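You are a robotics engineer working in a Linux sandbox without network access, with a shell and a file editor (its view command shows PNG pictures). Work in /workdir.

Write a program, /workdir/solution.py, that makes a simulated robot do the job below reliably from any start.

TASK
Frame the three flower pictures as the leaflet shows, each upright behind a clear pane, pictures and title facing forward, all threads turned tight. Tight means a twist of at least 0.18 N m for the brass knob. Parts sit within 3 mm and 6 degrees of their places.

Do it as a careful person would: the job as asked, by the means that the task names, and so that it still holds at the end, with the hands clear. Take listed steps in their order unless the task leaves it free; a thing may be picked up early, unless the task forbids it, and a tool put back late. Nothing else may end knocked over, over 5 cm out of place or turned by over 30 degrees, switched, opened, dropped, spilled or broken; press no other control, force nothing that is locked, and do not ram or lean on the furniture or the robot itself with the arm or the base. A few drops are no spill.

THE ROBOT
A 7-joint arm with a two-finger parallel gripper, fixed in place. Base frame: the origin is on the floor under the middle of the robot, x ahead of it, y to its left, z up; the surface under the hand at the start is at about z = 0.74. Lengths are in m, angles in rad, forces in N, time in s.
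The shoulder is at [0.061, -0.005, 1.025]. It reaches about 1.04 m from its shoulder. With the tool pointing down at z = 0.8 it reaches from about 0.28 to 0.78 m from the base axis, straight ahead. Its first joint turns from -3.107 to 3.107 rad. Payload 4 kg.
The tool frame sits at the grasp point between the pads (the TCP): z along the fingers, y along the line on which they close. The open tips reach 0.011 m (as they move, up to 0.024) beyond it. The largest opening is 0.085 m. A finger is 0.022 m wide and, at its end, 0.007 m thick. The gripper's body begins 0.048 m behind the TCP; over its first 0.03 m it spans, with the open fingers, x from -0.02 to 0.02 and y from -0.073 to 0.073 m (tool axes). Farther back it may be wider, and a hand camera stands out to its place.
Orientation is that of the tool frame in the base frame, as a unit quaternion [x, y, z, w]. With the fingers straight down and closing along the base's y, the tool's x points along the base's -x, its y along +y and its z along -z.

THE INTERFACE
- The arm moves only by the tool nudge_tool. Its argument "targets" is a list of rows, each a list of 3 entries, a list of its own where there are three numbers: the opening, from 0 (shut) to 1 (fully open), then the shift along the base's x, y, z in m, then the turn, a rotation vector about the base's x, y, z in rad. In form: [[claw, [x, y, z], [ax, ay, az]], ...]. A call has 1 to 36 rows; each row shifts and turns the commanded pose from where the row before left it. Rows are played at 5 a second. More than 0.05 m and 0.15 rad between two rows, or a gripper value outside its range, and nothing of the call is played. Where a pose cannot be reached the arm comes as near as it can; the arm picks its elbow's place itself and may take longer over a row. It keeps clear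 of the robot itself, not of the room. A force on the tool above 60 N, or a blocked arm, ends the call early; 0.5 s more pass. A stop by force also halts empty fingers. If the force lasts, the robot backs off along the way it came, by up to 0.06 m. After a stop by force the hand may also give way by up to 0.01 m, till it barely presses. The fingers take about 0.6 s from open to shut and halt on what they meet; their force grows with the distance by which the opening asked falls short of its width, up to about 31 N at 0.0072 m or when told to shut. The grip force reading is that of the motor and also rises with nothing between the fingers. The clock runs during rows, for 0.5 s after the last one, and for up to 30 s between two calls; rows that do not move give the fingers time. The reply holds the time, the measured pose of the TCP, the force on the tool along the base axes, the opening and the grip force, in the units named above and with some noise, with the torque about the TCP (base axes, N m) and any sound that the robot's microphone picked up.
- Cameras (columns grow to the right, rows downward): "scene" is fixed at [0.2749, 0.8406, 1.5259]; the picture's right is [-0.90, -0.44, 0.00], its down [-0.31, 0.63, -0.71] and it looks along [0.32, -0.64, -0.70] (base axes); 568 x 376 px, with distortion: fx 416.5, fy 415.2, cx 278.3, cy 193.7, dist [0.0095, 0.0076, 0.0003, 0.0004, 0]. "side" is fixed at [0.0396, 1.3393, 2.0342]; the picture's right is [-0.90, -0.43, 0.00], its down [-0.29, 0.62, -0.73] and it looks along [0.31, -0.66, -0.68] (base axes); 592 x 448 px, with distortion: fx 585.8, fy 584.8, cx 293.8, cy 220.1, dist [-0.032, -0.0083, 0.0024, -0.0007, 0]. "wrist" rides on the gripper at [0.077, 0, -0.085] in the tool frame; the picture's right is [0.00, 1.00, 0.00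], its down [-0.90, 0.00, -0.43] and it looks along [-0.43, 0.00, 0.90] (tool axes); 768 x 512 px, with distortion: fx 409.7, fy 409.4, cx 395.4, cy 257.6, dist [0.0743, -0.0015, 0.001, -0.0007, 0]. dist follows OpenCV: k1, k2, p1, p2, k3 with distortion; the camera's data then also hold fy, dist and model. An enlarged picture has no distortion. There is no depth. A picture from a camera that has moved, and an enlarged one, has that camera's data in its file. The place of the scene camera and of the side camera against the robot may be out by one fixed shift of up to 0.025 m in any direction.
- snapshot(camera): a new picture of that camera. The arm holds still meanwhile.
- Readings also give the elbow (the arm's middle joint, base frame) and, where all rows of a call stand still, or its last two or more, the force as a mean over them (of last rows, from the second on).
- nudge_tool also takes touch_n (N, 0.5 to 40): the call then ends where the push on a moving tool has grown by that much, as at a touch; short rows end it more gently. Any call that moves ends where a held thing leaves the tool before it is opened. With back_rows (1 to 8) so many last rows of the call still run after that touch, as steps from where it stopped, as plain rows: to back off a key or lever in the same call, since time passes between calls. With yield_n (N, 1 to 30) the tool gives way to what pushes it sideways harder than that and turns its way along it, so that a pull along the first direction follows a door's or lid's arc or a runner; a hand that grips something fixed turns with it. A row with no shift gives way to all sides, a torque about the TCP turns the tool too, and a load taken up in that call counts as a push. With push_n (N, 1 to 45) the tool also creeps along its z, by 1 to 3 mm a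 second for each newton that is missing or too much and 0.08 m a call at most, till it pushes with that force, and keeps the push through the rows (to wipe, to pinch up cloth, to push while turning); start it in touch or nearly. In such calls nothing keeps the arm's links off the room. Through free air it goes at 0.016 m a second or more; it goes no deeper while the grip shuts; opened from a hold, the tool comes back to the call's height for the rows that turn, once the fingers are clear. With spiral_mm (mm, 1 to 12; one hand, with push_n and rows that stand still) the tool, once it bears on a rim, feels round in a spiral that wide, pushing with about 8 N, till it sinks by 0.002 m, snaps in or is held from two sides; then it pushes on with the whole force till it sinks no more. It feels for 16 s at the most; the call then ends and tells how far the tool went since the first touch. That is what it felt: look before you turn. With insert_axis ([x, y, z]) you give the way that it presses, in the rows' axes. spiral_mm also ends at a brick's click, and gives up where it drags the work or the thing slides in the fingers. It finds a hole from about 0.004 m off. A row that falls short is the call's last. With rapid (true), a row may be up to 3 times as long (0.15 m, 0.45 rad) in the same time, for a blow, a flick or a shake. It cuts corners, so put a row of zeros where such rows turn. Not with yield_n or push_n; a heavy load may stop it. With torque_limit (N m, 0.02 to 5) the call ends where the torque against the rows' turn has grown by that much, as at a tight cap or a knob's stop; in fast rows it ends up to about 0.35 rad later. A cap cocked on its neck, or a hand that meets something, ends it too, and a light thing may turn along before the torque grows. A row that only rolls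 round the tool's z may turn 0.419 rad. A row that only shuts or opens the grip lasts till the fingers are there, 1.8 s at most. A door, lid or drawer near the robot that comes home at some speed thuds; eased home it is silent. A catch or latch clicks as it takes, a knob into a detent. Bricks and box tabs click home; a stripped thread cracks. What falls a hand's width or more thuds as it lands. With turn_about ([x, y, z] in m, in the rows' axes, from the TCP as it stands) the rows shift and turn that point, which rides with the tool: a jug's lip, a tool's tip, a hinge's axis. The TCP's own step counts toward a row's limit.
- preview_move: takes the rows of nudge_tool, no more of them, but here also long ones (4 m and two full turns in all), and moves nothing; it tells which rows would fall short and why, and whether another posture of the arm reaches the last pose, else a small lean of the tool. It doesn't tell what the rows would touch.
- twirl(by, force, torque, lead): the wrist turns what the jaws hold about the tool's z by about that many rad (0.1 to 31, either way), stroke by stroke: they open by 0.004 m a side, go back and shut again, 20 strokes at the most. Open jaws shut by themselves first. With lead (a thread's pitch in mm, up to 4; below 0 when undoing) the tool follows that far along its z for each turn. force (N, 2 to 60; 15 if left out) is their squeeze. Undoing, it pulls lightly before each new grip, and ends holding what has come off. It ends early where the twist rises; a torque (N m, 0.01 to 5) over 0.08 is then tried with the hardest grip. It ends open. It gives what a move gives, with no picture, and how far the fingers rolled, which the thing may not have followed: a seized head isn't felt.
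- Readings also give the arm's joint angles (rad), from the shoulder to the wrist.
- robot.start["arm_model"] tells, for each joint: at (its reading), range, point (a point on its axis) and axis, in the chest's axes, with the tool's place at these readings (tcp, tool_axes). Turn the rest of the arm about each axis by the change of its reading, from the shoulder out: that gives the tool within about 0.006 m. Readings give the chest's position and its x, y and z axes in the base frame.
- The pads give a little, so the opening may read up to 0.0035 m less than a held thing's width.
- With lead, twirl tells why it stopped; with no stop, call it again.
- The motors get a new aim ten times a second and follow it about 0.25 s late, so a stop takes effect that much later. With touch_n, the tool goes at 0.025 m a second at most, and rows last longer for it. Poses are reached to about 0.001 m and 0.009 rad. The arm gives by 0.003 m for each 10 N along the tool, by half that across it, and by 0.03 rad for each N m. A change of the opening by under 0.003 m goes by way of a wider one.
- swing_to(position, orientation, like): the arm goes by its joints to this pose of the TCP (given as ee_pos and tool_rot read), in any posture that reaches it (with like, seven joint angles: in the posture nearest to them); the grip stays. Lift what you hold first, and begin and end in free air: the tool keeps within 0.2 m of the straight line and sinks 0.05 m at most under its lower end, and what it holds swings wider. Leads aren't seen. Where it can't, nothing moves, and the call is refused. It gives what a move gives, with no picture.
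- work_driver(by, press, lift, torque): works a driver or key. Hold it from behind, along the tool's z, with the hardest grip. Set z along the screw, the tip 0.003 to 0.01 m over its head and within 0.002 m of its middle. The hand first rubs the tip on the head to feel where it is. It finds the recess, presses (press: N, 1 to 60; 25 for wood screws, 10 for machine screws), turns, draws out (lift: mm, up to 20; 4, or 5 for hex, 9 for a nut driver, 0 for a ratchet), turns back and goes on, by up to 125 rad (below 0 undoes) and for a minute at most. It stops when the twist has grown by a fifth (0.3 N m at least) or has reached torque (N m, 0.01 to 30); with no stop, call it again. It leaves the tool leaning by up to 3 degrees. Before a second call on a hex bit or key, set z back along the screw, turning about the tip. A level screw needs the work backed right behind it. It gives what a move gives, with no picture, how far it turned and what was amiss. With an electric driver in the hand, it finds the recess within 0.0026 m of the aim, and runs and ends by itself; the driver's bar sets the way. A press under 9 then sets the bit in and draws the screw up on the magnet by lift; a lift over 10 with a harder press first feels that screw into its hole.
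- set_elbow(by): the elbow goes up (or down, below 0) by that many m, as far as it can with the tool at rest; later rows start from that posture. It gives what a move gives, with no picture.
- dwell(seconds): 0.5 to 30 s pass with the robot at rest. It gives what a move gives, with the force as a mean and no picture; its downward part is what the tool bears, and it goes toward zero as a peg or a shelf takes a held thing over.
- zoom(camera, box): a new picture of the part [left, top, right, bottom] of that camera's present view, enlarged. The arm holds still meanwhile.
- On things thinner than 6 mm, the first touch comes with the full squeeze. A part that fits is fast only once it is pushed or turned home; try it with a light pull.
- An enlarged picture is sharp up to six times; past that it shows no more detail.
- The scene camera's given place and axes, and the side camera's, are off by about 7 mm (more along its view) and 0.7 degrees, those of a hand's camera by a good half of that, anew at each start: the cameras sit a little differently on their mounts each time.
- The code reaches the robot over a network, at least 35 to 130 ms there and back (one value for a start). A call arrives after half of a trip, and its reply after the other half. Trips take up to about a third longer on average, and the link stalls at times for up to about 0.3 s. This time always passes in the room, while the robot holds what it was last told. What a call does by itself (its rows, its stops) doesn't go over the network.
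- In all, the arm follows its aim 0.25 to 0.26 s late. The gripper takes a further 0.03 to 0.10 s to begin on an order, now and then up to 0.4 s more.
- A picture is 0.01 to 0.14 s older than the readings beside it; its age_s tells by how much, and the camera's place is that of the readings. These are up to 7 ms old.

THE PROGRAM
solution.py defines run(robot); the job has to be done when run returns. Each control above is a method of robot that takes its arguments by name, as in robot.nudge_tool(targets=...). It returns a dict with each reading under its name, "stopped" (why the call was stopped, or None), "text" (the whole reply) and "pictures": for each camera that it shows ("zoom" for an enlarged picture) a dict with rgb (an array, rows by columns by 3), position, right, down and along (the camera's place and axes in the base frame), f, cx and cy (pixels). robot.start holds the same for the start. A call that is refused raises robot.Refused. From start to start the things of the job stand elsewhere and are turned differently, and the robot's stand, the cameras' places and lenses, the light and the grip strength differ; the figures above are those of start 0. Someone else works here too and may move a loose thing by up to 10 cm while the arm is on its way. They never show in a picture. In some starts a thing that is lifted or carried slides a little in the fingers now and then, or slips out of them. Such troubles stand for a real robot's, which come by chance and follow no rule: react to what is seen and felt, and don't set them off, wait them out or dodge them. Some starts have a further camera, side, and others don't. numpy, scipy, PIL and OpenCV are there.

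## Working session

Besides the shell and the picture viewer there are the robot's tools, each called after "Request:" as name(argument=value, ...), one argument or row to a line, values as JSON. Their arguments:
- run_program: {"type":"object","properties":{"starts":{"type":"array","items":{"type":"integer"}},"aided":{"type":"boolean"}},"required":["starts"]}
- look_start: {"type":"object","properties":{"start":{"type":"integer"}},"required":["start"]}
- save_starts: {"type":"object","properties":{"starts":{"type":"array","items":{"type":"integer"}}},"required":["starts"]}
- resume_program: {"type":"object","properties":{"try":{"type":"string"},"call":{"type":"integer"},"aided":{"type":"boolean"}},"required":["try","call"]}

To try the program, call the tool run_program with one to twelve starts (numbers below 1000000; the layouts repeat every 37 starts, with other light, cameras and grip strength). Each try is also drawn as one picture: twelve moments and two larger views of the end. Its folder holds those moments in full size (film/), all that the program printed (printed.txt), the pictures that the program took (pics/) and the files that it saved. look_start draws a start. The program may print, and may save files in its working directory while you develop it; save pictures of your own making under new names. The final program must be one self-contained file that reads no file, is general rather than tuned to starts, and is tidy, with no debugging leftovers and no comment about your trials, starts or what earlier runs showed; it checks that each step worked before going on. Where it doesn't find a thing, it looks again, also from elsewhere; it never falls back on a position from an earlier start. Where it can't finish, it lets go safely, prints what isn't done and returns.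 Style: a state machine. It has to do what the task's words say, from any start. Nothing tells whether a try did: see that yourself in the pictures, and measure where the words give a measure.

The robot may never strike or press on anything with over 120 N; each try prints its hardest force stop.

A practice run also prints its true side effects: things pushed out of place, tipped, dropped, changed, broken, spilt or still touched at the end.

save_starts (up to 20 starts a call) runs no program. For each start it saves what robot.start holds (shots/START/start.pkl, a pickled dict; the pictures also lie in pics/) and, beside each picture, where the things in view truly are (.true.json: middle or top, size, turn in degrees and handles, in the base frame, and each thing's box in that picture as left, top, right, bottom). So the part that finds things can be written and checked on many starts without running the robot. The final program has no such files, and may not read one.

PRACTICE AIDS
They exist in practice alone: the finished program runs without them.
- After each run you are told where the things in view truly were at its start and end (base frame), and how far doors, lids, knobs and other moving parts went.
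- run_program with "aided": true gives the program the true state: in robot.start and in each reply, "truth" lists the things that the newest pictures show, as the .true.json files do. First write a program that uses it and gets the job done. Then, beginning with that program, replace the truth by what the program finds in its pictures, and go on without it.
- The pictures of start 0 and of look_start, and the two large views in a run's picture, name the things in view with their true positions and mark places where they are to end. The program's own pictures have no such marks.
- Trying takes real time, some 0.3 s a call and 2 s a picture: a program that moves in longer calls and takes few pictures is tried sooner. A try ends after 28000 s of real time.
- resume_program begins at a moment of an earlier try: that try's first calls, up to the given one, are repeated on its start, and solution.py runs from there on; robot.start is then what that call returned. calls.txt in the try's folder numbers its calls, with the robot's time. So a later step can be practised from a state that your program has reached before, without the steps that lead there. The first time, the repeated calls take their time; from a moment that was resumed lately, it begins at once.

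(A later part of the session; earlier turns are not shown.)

```bash
cd /workdir && cat src/d_arm.py src/e_room.py
```

```text
# ---------------------------------------------------------------------------------- the arm

FORWARD = np.diag([1.0, -1.0, -1.0])    # fingers down, the camera on the side away from the robot

JOINT_AXES = np.array([Z, Y, -Z, Y, -Z, Y, -Z])
EASY_RANGE = np.array([2.5, 1.65, 1.8, 2.53, 2.4, 2.04, 3.0])


class Setback(Exception):
    """A step that did not work; the job looks again and tries anew."""


class Arm:
    def __init__(self, robot):
        self.robot = robot
        self.read(robot.start)
        self.claw = self.opening
        self.mount = np.zeros(6)
        self.offsets = []
        self.last_view = None
        model, chest = robot.start["arm_model"], np.array(robot.start["chest position"])
        shoulder, elbow, wrist = (np.array(model["point"][i]) for i in (1, 3, 5))
        self.shoulder = chest + np.array([*model["point"][0][:2], shoulder[2]])
        self.upper_arm, self.forearm = np.linalg.norm(elbow - shoulder), np.linalg.norm(wrist - elbow)
        self.hand_length = np.linalg.norm(model["tcp"] - wrist)
        self.lengths = (0, self.upper_arm, 0, self.forearm, 0, self.hand_length, 0)

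    def read(self, reply):
        self.reply = reply
        self.pose = pose(reply["ee_pos"], Rotation.from_quat(reply["tool_rot"]).as_matrix())
        self.opening = float(np.clip(reply["opening"], 0, FULL_OPENING))
        return reply.get("stopped")

    def look(self):
        """A picture of the wrist camera, placed in the frame of the arm's own readings."""
        picture = self.robot.snapshot(camera="wrist")["pictures"]["wrist"]
        view = View(picture, self.mount, self.opening)
        self.offsets.append(self.pose[:3, 3] - view.tool[:3, 3])
        view.given = shifted(view.given, np.median(self.offsets, axis=0))
        self.last_view = view
        return view

    # The arm's joints and reach, to about a centimetre.

    @property
    def joints(self):
        return np.array(self.reply["joint angles"])

    def links(self, joints):
        """The poses of the seven links' far ends, the last being the tool's."""
        poses = [pose(self.shoulder)]
        for by, axis, length in zip(joints + (0, 0, 0, 0, 0, 0, np.pi), JOINT_AXES, self.lengths):
            poses.append(poses[-1] @ twist(np.r_[0, 0, 0, by * axis]) @ pose(length * Z))
        return np.array(poses[1:])

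    def postures(self, tool):
        """The two sets of joint angles that reach a pose with the elbow on top, the less wound one first."""
        wrist = tool[:3, 3] - self.hand_length * tool[:3, 2] - self.shoulder
        elbow = np.arccos(np.clip((wrist @ wrist - self.upper_arm ** 2 - self.forearm ** 2)
                                  / (2 * self.upper_arm * self.forearm), -1, 1))
        lean = np.arctan2(np.hypot(*wrist[:2]), wrist[2]) \
            - np.arctan2(self.forearm * np.sin(elbow), self.upper_arm + self.forearm * np.cos(elbow))
        joints = np.array([np.arctan2(wrist[1], wrist[0]), lean, 0, elbow, 0, 0, 0])
        rest = self.links(joints)[3, :3, :3].T @ tool[:3, :3]
        joints[4:] = -np.arctan2(rest[1, 2], rest[0, 2]), np.arccos(np.clip(rest[2, 2], -1, 1)), -np.arctan2(-rest[2, 1], rest[2, 0])
        flipped = np.r_[joints[:4], joints[4:] * (1, -1, 1) - np.pi * np.sign(joints[4:]) * (1, 0, 1)]
        return sorted((joints, flipped), key=lambda option: np.max(np.abs(option[4:]) / EASY_RANGE[4:]))

    def winding(self, poses):
        """Above 1 where following these poses would wind a joint far; the arm takes the least motion for each step."""
        joints, most = self.joints, 0.0
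        for before, after in itertools.pairwise([self.pose, *poses]):
            step = np.r_[after[:3, 3] - before[:3, 3], turn_between(before, after)]
            count = int(np.linalg.norm(step * (5, 5, 5, 1, 1, 1)) / 0.08) + 1
            for _ in range(count):
                links = self.links(joints)
                axes = np.einsum("nij,nj->ni", links[:, :3, :3], JOINT_AXES)
                levers = links[-1, :3, 3] - np.vstack([self.shoulder, links[:-1, :3, 3]])
                joints = joints + np.linalg.lstsq(np.c_[np.cross(axes, levers), axes].T, step / count, rcond=None)[0]
            most = max(most, np.max(np.abs(joints) / EASY_RANGE))
        self.predicted = joints
        return most

    def strain(self, tools):
        """For an array of poses: about 0 where they are easy, more near the arm's limits, endless beyond them."""
        wrist = tools[..., :3, 3] - self.hand_length * tools[..., :3, 2] - self.shoulder
        span, radius = np.linalg.norm(wrist, axis=-1), np.linalg.norm(wrist[..., :2], axis=-1)
        cosine = (span ** 2 + self.forearm ** 2 - self.upper_arm ** 2) / (2 * span * self.forearm)
        slope = (np.arctan2(wrist[..., 2], radius) - np.arccos(np.clip(cosine, -1, 1)))[..., None]
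        outward = unit(wrist * (1, 1, 0))
        forearm = outward * np.cos(slope) + Z * np.sin(slope)
        bend = np.arccos(np.clip(np.sum(forearm * tools[..., :3, 2], -1), -1, 1))
        roll = np.arccos(np.clip(np.sum(tools[..., :3, 0] * unit(outward + Z), -1), -1, 1))
        longest = self.upper_arm + self.forearm
        margin = np.min([(span - 0.262) / 0.05, (longest - 0.012 - span) / 0.03, (radius - 0.22) / 0.05,
                         (1.92 - bend) / 0.3], axis=0)
        return np.where(margin > 0, np.clip(1 - margin, 0, 1) + 0.8 * np.clip(roll - 1.5, 0, None), np.inf)

    # Moves.

    def rows(self, poses, step=0.045, swing=0.14):
        rows, before = [], self.pose
        for after in poses:
            shift, spin = after[:3, 3] - before[:3, 3], turn_between(before, after)
            count = int(max(1, np.ceil(np.linalg.norm(shift) / step), np.ceil(np.linalg.norm(spin) / swing)))
            rows += [self.row(shift / count, spin / count)] * count
            before = after
        return rows

    def row(self, shift=(0, 0, 0), spin=(0, 0, 0)):
        return [float(np.clip(self.claw / FULL_OPENING, 0, 1)), [float(v) for v in shift], [float(v) for v in spin]]

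    def play(self, rows, **options):
        """Gives why the rows ended early, or None."""
        for first in range(0, len(rows), 36):
            stopped = self.read(self.robot.nudge_tool(targets=rows[first:first + 36], **options))
            if stopped:
                return stopped
        return None

    def can_follow(self, poses):
        picked = np.unique(np.linspace(0, len(poses) - 1, 36).round().astype(int))
        rows = self.rows([poses[i] for i in picked], step=4, swing=4)
        try:
            return "fall short" not in self.robot.preview_move(targets=rows)["text"]
        except self.robot.Refused:
            return False

    def move(self, *poses, step=0.045):
        """Through free air, along straight lines."""
        stopped = self.play(self.rows(poses, step) + [self.row()])
        if stopped or distance(self.pose, poses[-1]) > 0.008 or angle(self.pose, poses[-1]) > 0.06:
            raise Setback(f"the arm did not get there ({stopped or 'out of reach'})")

    def aimed(self, tool, point):
        """The pose that puts a point of the tool frame where tool would; turns within the joints' play are left out."""
        if angle(self.pose, tool) > 0.012:
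            return tool
        return shifted(self.pose, apply(tool, point) - apply(self.pose, point))

    def close_in(self, tool, back, stops, point=np.zeros(3)):
        """Comes towards tool from the direction back and aims anew at each stop, so that no joint has to reverse."""
        for stop in stops:
            self.move(self.aimed(shifted(tool, stop * back), point), step=0.02)

    def feel(self, tool, force, step, point=np.zeros(3)):
        """Goes slowly towards a pose, and tells whether it met something on the way."""
        return bool(self.play(self.rows([self.aimed(tool, point)], step), touch_n=force))

    def grip(self, opening):
        self.claw = opening
        self.play([self.row()] * 2)

    def roll(self, by, step=0.4, shift=np.zeros(3), **options):
        """Turns the tool about its own z; gives why that ended early, or None."""
        count = int(np.ceil(abs(by) / step))
        return self.play([self.row(shift / count, self.pose[:3, 2] * by / count)] * count, **options)

    @property
    def wrist_angle(self):
        return self.joints[6]

    def torque(self, count):
        """The mean of some readings of the torque, with the arm at rest."""
        readings = []
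        for _ in range(count):
            self.read(self.robot.dwell(seconds=0.5))
            readings.append(self.reply["torque"])
        return np.mean(readings, axis=0)

    def swing(self, goal):
        """Goes by the joints to these angles, in as few stages as the arm accepts."""
        for stages in (1, 2, 4):
            try:
                for joints in np.linspace(self.joints, goal, stages + 1)[1:]:
                    tool = self.links(joints)[-1]
                    if self.read(self.robot.swing_to(position=tool[:3, 3].tolist(), like=joints.tolist(),
                                                     orientation=Rotation.from_matrix(tool[:3, :3]).as_quat().tolist())):
                        raise Setback("the arm was stopped while it swung round")
                return
            except self.robot.Refused:
                continue
        raise Setback("the arm cannot swing round")

    def way(self, goal, joints, body, obstacles):
        """A low free way to goal along which the joints would turn evenly to these angles, as poses, or None."""
        start = self.joints
        margin = min(0.02, 0.7 * body.at(self.pose).gap(obstacles), 0.7 * body.at(goal).gap(obstacles))
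        margin = min(margin, 1.5 * margin - 0.0005)
        errors = [np.r_[end[:3, 3] - tool[:3, 3], turn_between(tool, end)]
                  for end, tool in ((self.pose, self.links(start)[-1]), (goal, self.links(joints)[-1]))]
        for rise, pull in sorted(itertools.product((0, 0.03, 0.06, 0.1, 0.15, 0.22), (0, 0.06, -0.06, 0.14)),
                                 key=lambda bend: bend[0] + abs(bend[1])):
            count = int(np.max(np.abs(joints - start) * (18, 16, 8, 16, 8, 10, 8)) + 50 * rise) + 2
            poses = []
            for s in np.linspace(0, 1, 2 * count + 1)[1:]:
                along = s * s * (3 - 2 * s) if rise else s
                tool, error = self.links(start + along * (joints - start))[-1], errors[0] + along * (errors[1] - errors[0])
                bend = 4 * s * (1 - s) * (rise * Z - pull * unit((tool[:3, 3] - self.shoulder) * (1, 1, 0)))
                poses.append(pose(tool[:3, 3] + error[:3] + bend, rotation_of(error[3:]) @ tool[:3, :3]))
            if np.isfinite(self.strain(np.array(poses))).all() and body.at(poses).clear_of(obstacles, margin):
                return poses[1::2]
        return None

    def travel(self, goal, obstacles, load=NO_BOXES, then=()):
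        """Goes to goal round the obstacles, in a posture from which the poses in then can be followed."""
        body, postures = hand(max(self.claw, self.opening)) + load, self.postures(goal)
        for fresh in (None, *postures):
            if fresh is not None:
                self.rewind(fresh, body, obstacles)
            for joints in postures if fresh is None else [fresh]:
                way = self.way(goal, joints, body, obstacles)
                if way and (fresh is not None or self.winding([*way, *then]) < 1) and self.can_follow([*way, *then]):
                    return self.move(*way)
        raise Setback("there is no way for the arm")

    def aloft(self, joints):
        """Joint angles like these, with the hand well above everything."""
        bend = np.clip(joints[5], -1.2, 1.2)
        return np.array([joints[0] - joints[2] * np.cos(joints[1]), 0.05, 0, 1.45, joints[4], bend, joints[6]])

    def rewind(self, joints, body, obstacles):
        """Rises well above everything and swings there into a posture like the one given."""
        high = self.aloft(self.joints)
        way = self.way(self.links(high)[-1], high, body, obstacles)
        if way:
            self.play(self.rows(way))
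        if self.pose[2, 3] < self.shoulder[2] + 0.05:
            raise Setback("the arm cannot rise")
        self.swing(self.aloft(joints))
# ---------------------------------------------------------------------------------- finding the board and the leaflet

BOARD_LEVEL = 0.752     # about; the survey measures it
BOARD_MIDDLE = np.array([(BOARD_SPAN[0] + BOARD_SPAN[1]) / 2, 0])


def find_board(views, shoulder):
    """The board's rough pose and how well it matches: a warm board on a cool table, with a dark foot on it."""
    cell = 0.008
    x, y, _ = plane(pose(), 0, BOARD_MIDDLE, (0.195, 0.435), cell).transpose(2, 0, 1)
    pattern = np.zeros((*x.shape, 3), np.float32)
    for (x0, x1, y0, y1), tint in ((BOARD_SPAN, (0.3, 0.66, -0.13)), (FOOT_SPAN, (-0.3, 0.5, 0.2))):
        pattern[(x > x0) & (x < x1) & (y > y0) & (y < y1)] = tint
    points = plane(pose(), BOARD_LEVEL, shoulder[:2] + (0.4, 0), (1.05, 1.05), cell)
    total, count = 0, 0
    for view in views:
        tints, seen = tints_at(view, points)
        total, count = total + tints * seen[..., None], count + seen[..., None]
    image = total / np.maximum(count, 1)
    image = (image - np.median(image[count[..., 0] > 0], axis=0)) * (count > 0)
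    weights = np.array([0.4, 1, 2], np.float32)
    image, size = np.clip(image * weights, -0.7, 0.7).astype(np.float32), np.array(image.shape[1::-1])
    best = (0.0, pose())
    for degrees in range(0, 360, 2):
        back = cv2.getRotationMatrix2D(((size - 1) / 2).tolist(), degrees, 1)
        turned = cv2.warpAffine(image, back, size.tolist(), flags=cv2.INTER_LINEAR | cv2.WARP_INVERSE_MAP)
        _, match, _, corner = cv2.minMaxLoc(cv2.matchTemplate(turned, pattern * weights, cv2.TM_CCOEFF_NORMED))
        column, row = back @ (*(corner + (np.array(x.shape[::-1]) - 1) / 2), 1)
        board = shifted(turn(Z, degrees), points[0, 0] + (row * cell, column * cell, 0)) @ pose((*-BOARD_MIDDLE, 0))
        if match > best[0] and apply(inverse(board), shoulder)[0] < BOARD_SPAN[0]:
            best = (match, board)
    return best


def find_leaflet(views, board):
    """The leaflet's pose in the board's frame and by how much its white margin stands out."""
    x0, x1, y0, y1 = LEAFLET_SPAN
    rims = [np.vstack([np.linspace((a, c, 0), (b, d, 0), 10) for a, b, c, d in (
        (x0 + 0.02, x1 - 0.02, y0 - out, y0 - out), (x0 + 0.02, x1 - 0.02, y1 + out, y1 + out),
        (x0 - out, x0 - out, y0 + 0.02, y1 - 0.02), (x1 + out, x1 + out, y0 + 0.02, y1 - 0.02))])
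        for out in (-0.006, 0.007)]
    shifts = plane(pose(), 0, (BOARD_SPAN[1] + 0.11, 0), (0.12, 0.25), 0.006).reshape(-1, 1, 3)
    best = (-np.inf, pose())
    for degrees in range(-30, 31, 2):
        lean, total, count = turn(Z, degrees) @ LEAFLET_LEAN, 0, 0
        for view in views:
            (inner, seen), (outer, too) = (tints_at(view, apply(board, apply(lean, rim) + shifts)) for rim in rims)
< truncated lines 278-296 >
...rt sits in it

    @property
    def solid(self):
        return self.kind.solid.at(self.pose)


def extent(kind, where):
    """Half of the part's length along each axis of the frame in which its pose is given."""
    if kind is KNOB and where[2, 2] < 0.7:
        return np.array([0.015, 0.0125, 0.012])
    return np.abs(where[:3, :3]) @ kind.size / 2


def rests(kind, lie, spot):
    """How a part may rest about a spot of the board's frame: flat on board or table, or aslant over the board's edge."""
    half = extent(kind, lie)
    corners = Boxes.of_size(2 * half).at(spot).corners()[0, :, :2]
    beyond = np.c_[BOARD_SPAN[::2] - corners, corners - BOARD_SPAN[1::2]]
    edge = beyond.max(0).argmax()
    flat, overhang, poses = shifted(spot, half[2] * Z) @ lie, beyond[:, edge].max(), []
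    if beyond.mean(0).max() < 0.006:
        poses.append(flat)
    if beyond.min(0).max() > -0.012:
        poses.append(shifted(flat, TABLE_LEVEL * Z))
    if overhang > 0.016 and beyond[:, edge].min() < 0 and kind is not KNOB:
        outward = (-X, -Y, X, Y)[edge]
        hinge = pose(spot[:3, 3] - beyond[:, edge].mean() * outward)
        poses.append(hinge @ turn(np.cross(Z, outward), np.degrees(np.arcsin(-TABLE_LEVEL / overhang))) @ inverse(hinge) @ flat)
    return poses


def likeness(stuff, tints):
    """From -1 to 1: how much these tints, taken against the board's, look like the stuff."""
    _, warmth, purple = np.moveaxis(tints, -1, 0)
    amount = (purple + 0.27 * warmth) / 0.15 if stuff == "walnut" else np.minimum(warmth / 0.5, -purple / 0.25)
    return 2 * np.clip(amount, 0, 1) - 1


class Room:
    """What is known of the things on the table."""

    def __init__(self, board, leaflet):
        self.board = self.foot = board
        self.leaflet = leaflet      # in the board's frame
        self.tint = None            # the board's
        self.parts = []
        self.unknown = []           # poses of sheets in stands that have not been told apart yet
        self.doubtful = []          # parts that were not seen well enough

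    def obstacles(self, without=None):
        things = sum((p.solid for p in self.parts if p is not without), STANDS.at(self.board) + FOOT_BODY.at(self.foot))
        return GROUND.at(self.board) + things.grown(0.001) + LEAFLET.solid.grown(0.012).at(self.board @ self.leaflet)

    def blockers(self, without=None, foot=True):
        """What hides edges."""
        return sum((p.solid for p in self.parts if p is not without and p.kind is not PANE),
                   (GROUND[1:] + STANDS).grown(-0.001).at(self.board) + (FOOT.solid.at(self.foot) if foot else NO_BOXES))

    def masks(self):
        """What hides the ground or could be taken for a part."""
        things = STANDS.at(self.board) + FOOT_BODY.at(self.foot) + LEAFLET.solid.at(self.board @ self.leaflet)
        things = sum((FERN.solid.at(where) for where in self.unknown), things)
        return sum((p.solid for p in self.parts if p.kind is not PANE), things).grown(0.0015)

    def missing(self):
        return Counter(place.kind for place in PLACES) - Counter(part.kind for part in self.parts)

    def target(self, place):
        return self.foot @ place.pose

    def level(self, where):
        """The board's axes at a pose's position."""
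        return pose(where[:3, 3], self.board[:3, :3])

    # Measuring the board and the foot.

    def measure(self, views):
        """Fits the board, the foot and the wrist camera's mounting; gives the share seen."""
        where, _ = fit_outline(PLAIN_FIXTURE, self.board, views, [0.01] * 3 + [0.0005, 0.0005, 0.03],
                               [0.014, 0.01, 0.008, 0.006, 0.004, 0.003, 0.002, 0.0015],
                               mount_spread=[0.004] * 3 + [0.005] * 3)
        self.board, share = fit_outline(FIXTURE, where, views, [0.003] * 3 + [0.0005, 0.0005, 0.005],
                                        [0.0015, 0.001, 0.001], mount_spread=[0.002] * 3 + [0.003] * 3)
        self.foot = self.board
        samples = [tints_at(view, plane(self.board, 0, BOARD_MIDDLE, (0.16, 0.4), 0.01), self.masks()) for view in views]
        self.tint = np.median(np.vstack([tints[seen] for tints, seen in samples]), axis=0)
        return share

    def fit_foot(self, views, reaches):
        return fit_outline(FOOT, self.foot, views, [0.005, 0.005, 0, 0, 0, 0.03], reaches, self.blockers(foot=False))

    def move_foot(self, where):
        for part in self.parts:
            if part.place:
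                part.pose = where @ inverse(self.foot) @ part.pose
        self.foot = where

    # Finding parts.

    def take_stock(self, views, least_share):
        """Adds the missing parts that the views show."""
        self.doubtful = []
        self.find_standing(views)
        for kind in (RAIL, POST, KNOB):
            if kind in self.missing():
                self.find_lying(kind, views, least_share)

    def free_stands(self, kind, without=None):
        poses = [self.board @ pose((x, y, kind.size[2] / 2)) for x, y in kind.stands]
        return [where for where in poses if all(distance(where, p.pose) > 0.015 for p in self.parts if p is not without)]

    def standing(self, kind, views):
        """For each stand that is not known to be taken: the pose of such a sheet in it, and whether one shows there."""
        blockers = self.blockers()
        poses = [fit_outline(kind, start, views, [0.001, 0.002, 0.0003, 0.002, 0.01, 0.01], [0.002, 0.0015, 0.001], blockers)[0]
                 for start in self.free_stands(kind)]
        fits = sorted(((best_share(kind, where, views, blockers), where) for where in poses), key=lambda fit: -fit[0])
        note("standing", kind.name, [round(share, 2) for share, _ in fits])
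        return [(where, share > 0.45) for share, where in fits]

    def find_standing(self, views):
        """Pictures are told by their fronts; once they are all known, the other sheets of their size are panes."""
        if PLATE in self.missing():
            self.parts += [Part(PLATE, where) for where, shows in self.standing(PLATE, views) if shows]
        sheets = self.standing(PANE, views) if self.missing().keys() & {PANE, *FRONTS} else []
        matches = [(match, kind, where, half_turn) for where, _ in sheets for half_turn in HALF_TURNS
                   for kind, match in self.fronts_at(where @ half_turn, views).items()]
        note("fronts", [(round(float(m[0]), 2), m[1].name[:4]) for m in sorted(matches, key=lambda match: -match[0])[:7]])
        for match, kind, where, half_turn in sorted(matches, key=lambda found: -found[0]):
            if match > 0.8 and kind in self.missing():
                self.parts.append(Part(kind, where @ half_turn))
                sheets = [sheet for sheet in sheets if sheet[0] is not where]
        self.unknown = [where for where, shows in sheets if shows]
        if not self.missing().keys() & FRONTS.keys():
            self.parts += [Part(PANE, where) for where in self.unknown[:self.missing()[PANE]]]
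            self.unknown = []

    def fronts_at(self, where, views):
        """For each picture, up to 1: how well its front matches what the views show on the front of a sheet."""
        z, y = np.meshgrid(np.linspace(0.042, -0.042, 36), np.linspace(0.038, -0.038, 30), indexing="ij")
        points, matches = apply(where, np.stack([0 * y - 0.0015, y, z], -1)), dict.fromkeys(FRONTS, 0.0)
        for view in views:
            seen = view.sees(points.reshape(-1, 3), view.hand + self.blockers()).reshape(6, 6, 5, 6).all((1, 3))
            if seen.mean() > 0.6 and -where[:3, 0] @ unit(view.eye - where[:3, 3]) > 0.2:
                patches = tints_at(view, points)[0].reshape(6, 6, 5, 6, 3).mean((1, 3))[seen][:, 1:]
                patches -= patches.mean(0)
                for kind, front in FRONTS.items():
                    match = patches.ravel() @ unit((front[seen] - front[seen].mean(0)).ravel())
                    matches[kind] = max(matches[kind], match / np.hypot(np.linalg.norm(patches), 0.3))
        return matches

    def likely_spots(self, kind, lie, views):
        """Where in the board's frame, and turned how, the views show a patch of the part's stuff and size."""
        cell, half, masks = 0.003, extent(kind, lie), self.masks()
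        points, total, count = plane(pose(), half[2], cell=cell, **REGION), 0, 0
        for view in views:
            tints, seen = tints_at(view, apply(self.board, points), masks)
            total, count = total + likeness(kind.stuff, tints - self.tint) * seen, count + seen
        image = (total / np.maximum(count, 1)).astype(np.float32)
        offsets = plane(pose(), 0, (0, 0), [np.hypot(*half[:2]) + 0.016] * 2, cell)
        turns = [turn(Z, degrees) for degrees in np.linspace(0, 180, round(8 + 500 * half[:2].max()), endpoint=False)]
        scores = []
        for yaw in turns:
            beyond = (np.abs(apply(inverse(yaw), offsets)[..., :2]) - half[:2]).max(-1)
            inner, ring = beyond < 0, (beyond > 0.004) & (beyond < 0.014)
            scores.append(cv2.filter2D(image, -1, np.float32(inner / inner.sum() - 0.5 * ring / ring.sum()),
                                       borderType=cv2.BORDER_CONSTANT))
        score, yaws = np.max(scores, axis=0), np.argmax(scores, axis=0)
        peaks = np.argwhere((score == cv2.dilate(score, np.ones((11, 11)))) & (score > 0.4))
        return [(score[i, j], shifted(turns[yaws[i, j]], points[i, j] * (1, 1, 0))) for i, j in peaks]

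    def looks_like(self, kind, where, views):
        """From -1 to 1: how much the views show the part's stuff along its middle."""
        axis = np.eye(3)[kind.size.argmax()] * kind.size.max()
        middle = circle(0.008 * Z, 0.007, 15)[:, :3] if kind is KNOB else np.linspace(-0.4 * axis, 0.4 * axis, 15)
        points, masks, values = apply(where, middle), self.masks(), []
        for view in views:
            tints = view.sample(view.log, view.project(points)[None])[0] @ TINTS
            values += list(likeness(kind.stuff, tints - self.tint)[view.sees(points, masks + view.hand)])
        return sum(values) / (len(values) + 3)

    def find_lying(self, kind, views, least_share):
        spots = [(score, lie, spot) for lie in kind.lies for score, spot in self.likely_spots(kind, lie, views)]
        fits = []
        for score, lie, spot in sorted(spots, key=lambda found: -found[0])[:20]:
            spins = range(0, 360, 45) if kind is KNOB and lie[2, 2] < 0.7 else [0]
            for start in (self.board @ rest for degrees in spins for rest in rests(kind, lie, spot @ turn(Z, degrees))):
                if any(share > CLEARLY_SEEN and not kind.solid.at(where).clear_of(kind.solid.at(start), 0)
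                       for where, share in fits) or self.looks_like(kind, start, views) < 0.1:
                    continue
                fits.append(self.fit_lying(kind, start, views, [0.008, 0.006, 0.004, 0.003, 0.002, 0.001]))
                note("  cand", kind.name, round(float(score), 2), apply(inverse(self.board), start[:3, 3]), start[2, :3], round(fits[-1][1], 2), off(start, fits[-1][0], self.level(start)), self.looks_like(kind, start, views), self.looks_like(kind, fits[-1][0], views)) if LOUD else 0
        for where, share in sorted(fits, key=lambda fit: -fit[1]):
            if share > 0.4 and kind in self.missing() and kind.solid.at(where).gap(self.obstacles()[2:]) > -0.012 \
                    and self.looks_like(kind, where, views) > 0.3:
                where, share = self.fit_lying(kind, where, views, [0.002, 0.001, 0.001])
                share = (share + best_share(kind, where, views, self.blockers())) / 2
                note("found" if share > least_share else "weak", kind.name, round(share, 2), apply(inverse(self.board), where[:3, 3]))
                (self.parts if share > least_share else self.doubtful).append(Part(kind, where))

    def fit_lying(self, kind, start, views, reaches):
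        """Fits a part that rests about so. One that lies flat stays flat."""
        aslant = 0.3 < np.abs(start[:3, :3].T @ self.board[:3, 2]).max() < 0.9999 and kind is not KNOB
        spread = [0.006, 0.006] + ([0.003, 0.1, 0.1] if aslant else [0, 0, 0]) + [0.004 / extent(kind, start).max()]
        return fit_outline(kind, start, views, spread, reaches, self.blockers(), self.level(start))

    def loose_near(self, part):
        """The part and the loose ones that lie round it."""
        return [part] + [p for p in self.parts if p is not part and not p.place and not p.kind.stands
                         and np.linalg.norm((p.pose - part.pose)[:2, 3]) < 0.1]

    def hiding_places(self, focus):
        """Patches worth looking at for the missing parts: their middles, normals and weights."""
        missing, patches = self.missing(), []
        if missing.keys() - {PANE, PLATE, *FRONTS} or focus is not None:
            for point in plane(self.board, 0.015, cell=0.03, **REGION).reshape(-1, 3):
                outside = np.abs(apply(inverse(self.board), point)[:2] - BOARD_MIDDLE) - (0.2, 0.41)
                near = 0 if focus is None else 8 * np.exp(-np.sum((point - focus)[:2] ** 2) / 0.12 ** 2)
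                patches.append((point, Z, (1 if outside.max() < 0 else 0.2) + near))
        patches += [(corner, Z, 40) for part in self.doubtful if part.kind in missing
                    for corner in part.kind.solid.at(shifted(part.pose, 0.002 * Z)).corners().reshape(-1, 3)[:8]]
        stands = self.unknown if missing.keys() & FRONTS.keys() and self.unknown else []
        stands = stands or [where for kind in missing if kind.stands for where in self.free_stands(kind)]
        for where, side, y, z in itertools.product(stands, (-1, 1), (-0.03, 0.03), (-0.03, 0.04)):
            patches.append((apply(where, np.array([side * 0.003, y, z])), side * where[:3, 0], 12 if side < 0 else 1))
        return [np.array(column) for column in zip(*patches)]

    # Places for putting a part down.

    def spots(self, part):
        """Free stands or free places on the board, each with a cost."""
        kind, obstacles, found = part.kind, self.obstacles(part)[2:], []
        if kind.stands:
            return [(where @ half_turn, 0.0) for where in self.free_stands(kind, part) for half_turn in HALF_TURNS[:2]]
        low, high = np.array(BOARD_SPAN[::2]) + 0.008, np.array(BOARD_SPAN[1::2]) - 0.008
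        random = np.random.default_rng(0)
        for _ in range(2500):
            rest = turn(Z, 15 * random.integers(24)) @ kind.alike[random.integers(len(kind.alike))]
            half = extent(kind, rest)
            xy = random.uniform(low, high)
            if (xy - half[:2] > low).all() and (xy + half[:2] < high).all():
                spot = self.board @ shifted(rest, (*xy, half[2]))
                gap = kind.solid.at(spot).gap(obstacles)
                if gap > 0.012:
                    found.append((spot, 15 * (0.03 - gap)))
            if len(found) == 120:
                break
        return found
```

```bash
cd /workdir && cat src/f_plan.py
```

```text
# ---------------------------------------------------------------------------------- planning

STANDOFF = 0.07         # from here the hand looks at a part before it goes in
LIFT = 0.03
SPARE = 0.004
REGRASP_COST = 1.5
TROUBLE_COST = 1.2      # of a pose of the tool like one at which a step has failed


@dataclass(eq=False)
class Transfer:
    """One pick and put: with the part seen as turned by alike, the hand takes it by grasp and brings it to target."""
    part: Part
    alike: np.ndarray
    grasp: Grasp
    target: np.ndarray
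    place: Place            # None where the part is only put down
    fall: float
    cost: float

    @property
    def pick(self):
        return self.part.pose @ self.alike @ self.grasp.tool

    @property
    def entry(self):
        return self.place.entry if self.place else self.part.kind.slot_depth


def backed(tool, by):
    return tool @ pose(-by * Z)


def opened(grasp):
    return min(FULL_OPENING, grasp.width + 0.016)


class Planner:
    """Chooses among the grasps for one part."""

    def __init__(self, arm, room, part, troubles=(), grasps=None):
        self.arm, self.room, self.part, self.kind, self.troubles = arm, room, part, part.kind, troubles
        self.obstacles = room.obstacles(part)
        self.grasps = grasps or self.kind.grasps
        self.tools = np.array([g.tool for g in self.grasps])
        self.costs = np.array([g.cost for g in self.grasps])
        self.checked = {}

    def strain(self, where, rise, among=slice(None)):
        tools = where @ self.tools[among]
        strain = np.max([self.arm.strain(t) for t in (tools, backed(tools, STANDOFF), pose(rise * Z) @ tools)], axis=0)
        return strain + sum(TROUBLE_COST * ((np.abs(tools - trouble) * (1, 1, 1, 8)).max((1, 2)) < 0.2)
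                            for trouble in self.troubles)

    def has_room(self, where, index):
        """Whether the hand can come and go for this grasp."""
        key = (where.tobytes(), index)
        if key not in self.checked:
            grasp = self.grasps[index]
            tool, body = where @ grasp.tool, hand(opened(grasp), SPARE)
            poses = [backed(tool, by) for by in (0, 0.02, 0.045, STANDOFF)] + [shifted(tool, LIFT * Z)]
            self.checked[key] = (hand(grasp.width, SPARE).at(tool).clear_of(self.obstacles, 0.0012)
                                 and body.at(poses).clear_of(self.obstacles, 0.0012)
                                 and hand(opened(grasp), 0.001).at(grasp.tool).clear_of(self.kind.solid, 0.0012))
        return self.checked[key]

    def endings(self, place):
        """For each grasp that can set the part into its place: its index, its cost and the part's fall."""
        target = self.room.target(place)
        costs = self.costs + [self.kind.tilt_cost(g) for g in self.grasps] + self.strain(target, place.entry + 0.035)
        falls = np.arange(0, self.kind.fall + 0.001, 0.004)
        found = []
        for index in np.argsort(costs)[:np.isfinite(costs).sum()]:
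            fall = next((f for f in falls if self.has_room(shifted(target, (f - 0.002) * Z), index)), None)
            if fall is not None:
                found.append((index, costs[index] + 8 * fall, fall))
        return found

    def best(self, where, indices, costs):
        """The cheapest of these grasps with which the part can be taken from where: (cost, alike, rank)."""
        totals = np.array([costs + self.strain(where @ alike, LIFT, indices) for alike in self.kind.alike])
        for flat in np.argsort(totals, axis=None)[:np.isfinite(totals).sum()]:
            which, rank = np.unravel_index(flat, totals.shape)
            if self.has_room(where @ self.kind.alike[which], indices[rank]):
                return totals[which, rank], self.kind.alike[which], rank
        return np.inf, None, None

    def transfer(self, place):
        """The next pick and put towards the place: straight there, or by way of a spot for a new grip."""
        endings = self.endings(place)
        if not endings:
            return None
        indices, costs, falls = (np.array(column) for column in zip(*endings))
        cost, alike, rank = self.best(self.part.pose, indices, costs)
        chosen = None if alike is None else Transfer(self.part, alike, self.grasps[indices[rank]],
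                                                     self.room.target(place), place, falls[rank], cost)
        if cost < costs.min() + REGRASP_COST:
            return chosen
        strains = self.strain(self.part.pose, LIFT)
        firsts = np.array([i for i in np.flatnonzero(np.isfinite(strains)) if self.has_room(self.part.pose, i)], int)
        if len(firsts) == 0:
            return chosen
        options = []
        for spot, extra in self.room.spots(self.part):
            first = self.costs[firsts] + strains[firsts] + self.strain(spot, LIFT, firsts) + REGRASP_COST + extra
            second = min(np.min(costs + self.strain(spot @ alike, LIFT, indices)) for alike in self.kind.alike)
            options.append((first.min() + second, first, spot))
        for bound, first, spot in sorted(options, key=lambda option: option[0])[:60]:
            if bound >= cost - 0.1:
                break
            rank = next((r for r in np.argsort(first)[:np.isfinite(first).sum()] if self.has_room(spot, firsts[r])), None)
            total = np.inf if rank is None else first[rank] + self.best(spot, indices, costs)[0]
            if total < cost:
                cost, chosen = total, Transfer(self.part, pose(), self.grasps[firsts[rank]], spot, None, 0.0, total)
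        return chosen

    def parking(self):
        """The best spot for putting the part down with the first grasp, or None."""
        options = [(extra + self.strain(spot, LIFT)[0] + 2 * distance(spot, self.arm.pose), spot)
                   for spot, extra in self.room.spots(self.part)]
        return next((spot for cost, spot in sorted(options, key=lambda option: option[0])
                     if np.isfinite(cost) and self.has_room(spot, 0)), None)


def camera_over(frame, point, away, bearing, tilt):
    """The tool pose from which the wrist camera looks at a point; bearing and tilt are taken in the frame."""
    rotation = (frame @ turn(Z, bearing) @ turn(Y, -tilt))[:3, :3] @ FORWARD
    camera = pose(rotation=rotation) @ CAMERA
    return pose(point - away * camera[:3, 2] - camera[:3, 3], rotation)


def shown(view, points, normals, blockers):
    """Which of these patches a view shows from near enough and squarely enough."""
    rays = view.eye - points
    good = (np.linalg.norm(rays, axis=1) < 0.55) & (np.sum(unit(rays) * normals, 1) > 0.5)
    good &= view.inside(view.project(points), 30)
    good[good] = view.sees(points[good], blockers + view.hand.grown(0.004))
    return good


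def vantage(arm, room, obstacles, views, points, normals, weights):
    """The pose from which the wrist camera shows most of what the views so far have missed, and how much that is."""
    random, blockers = np.random.default_rng(len(views)), room.blockers()
    weights = weights * 0.25 ** sum(shown(view, points, normals, blockers) for view in views)
    best = (0.0, None)
    for point in points[random.choice(len(points), 400, p=weights / weights.sum())]:
        bearing = np.degrees(np.arctan2(*(point - arm.shoulder)[1::-1])) + random.uniform(-70, 70)
        tool = camera_over(pose(), point, random.uniform(0.25, 0.42), bearing, random.uniform(-15, 75))
        tool = tool @ pose(-random.uniform(0, 0.1) * X)
        strain = arm.strain(tool)
        if strain < 1 and hand(arm.claw).at(tool).clear_of(obstacles, 0.02):
            gain = weights[shown(arm.last_view.moved_to(tool), points, normals, blockers)].sum()
            best = max(best, (gain * (1 - 0.4 * strain - 0.3 * distance(tool, arm.pose)), tool), key=lambda b: b[0])
    return best
```

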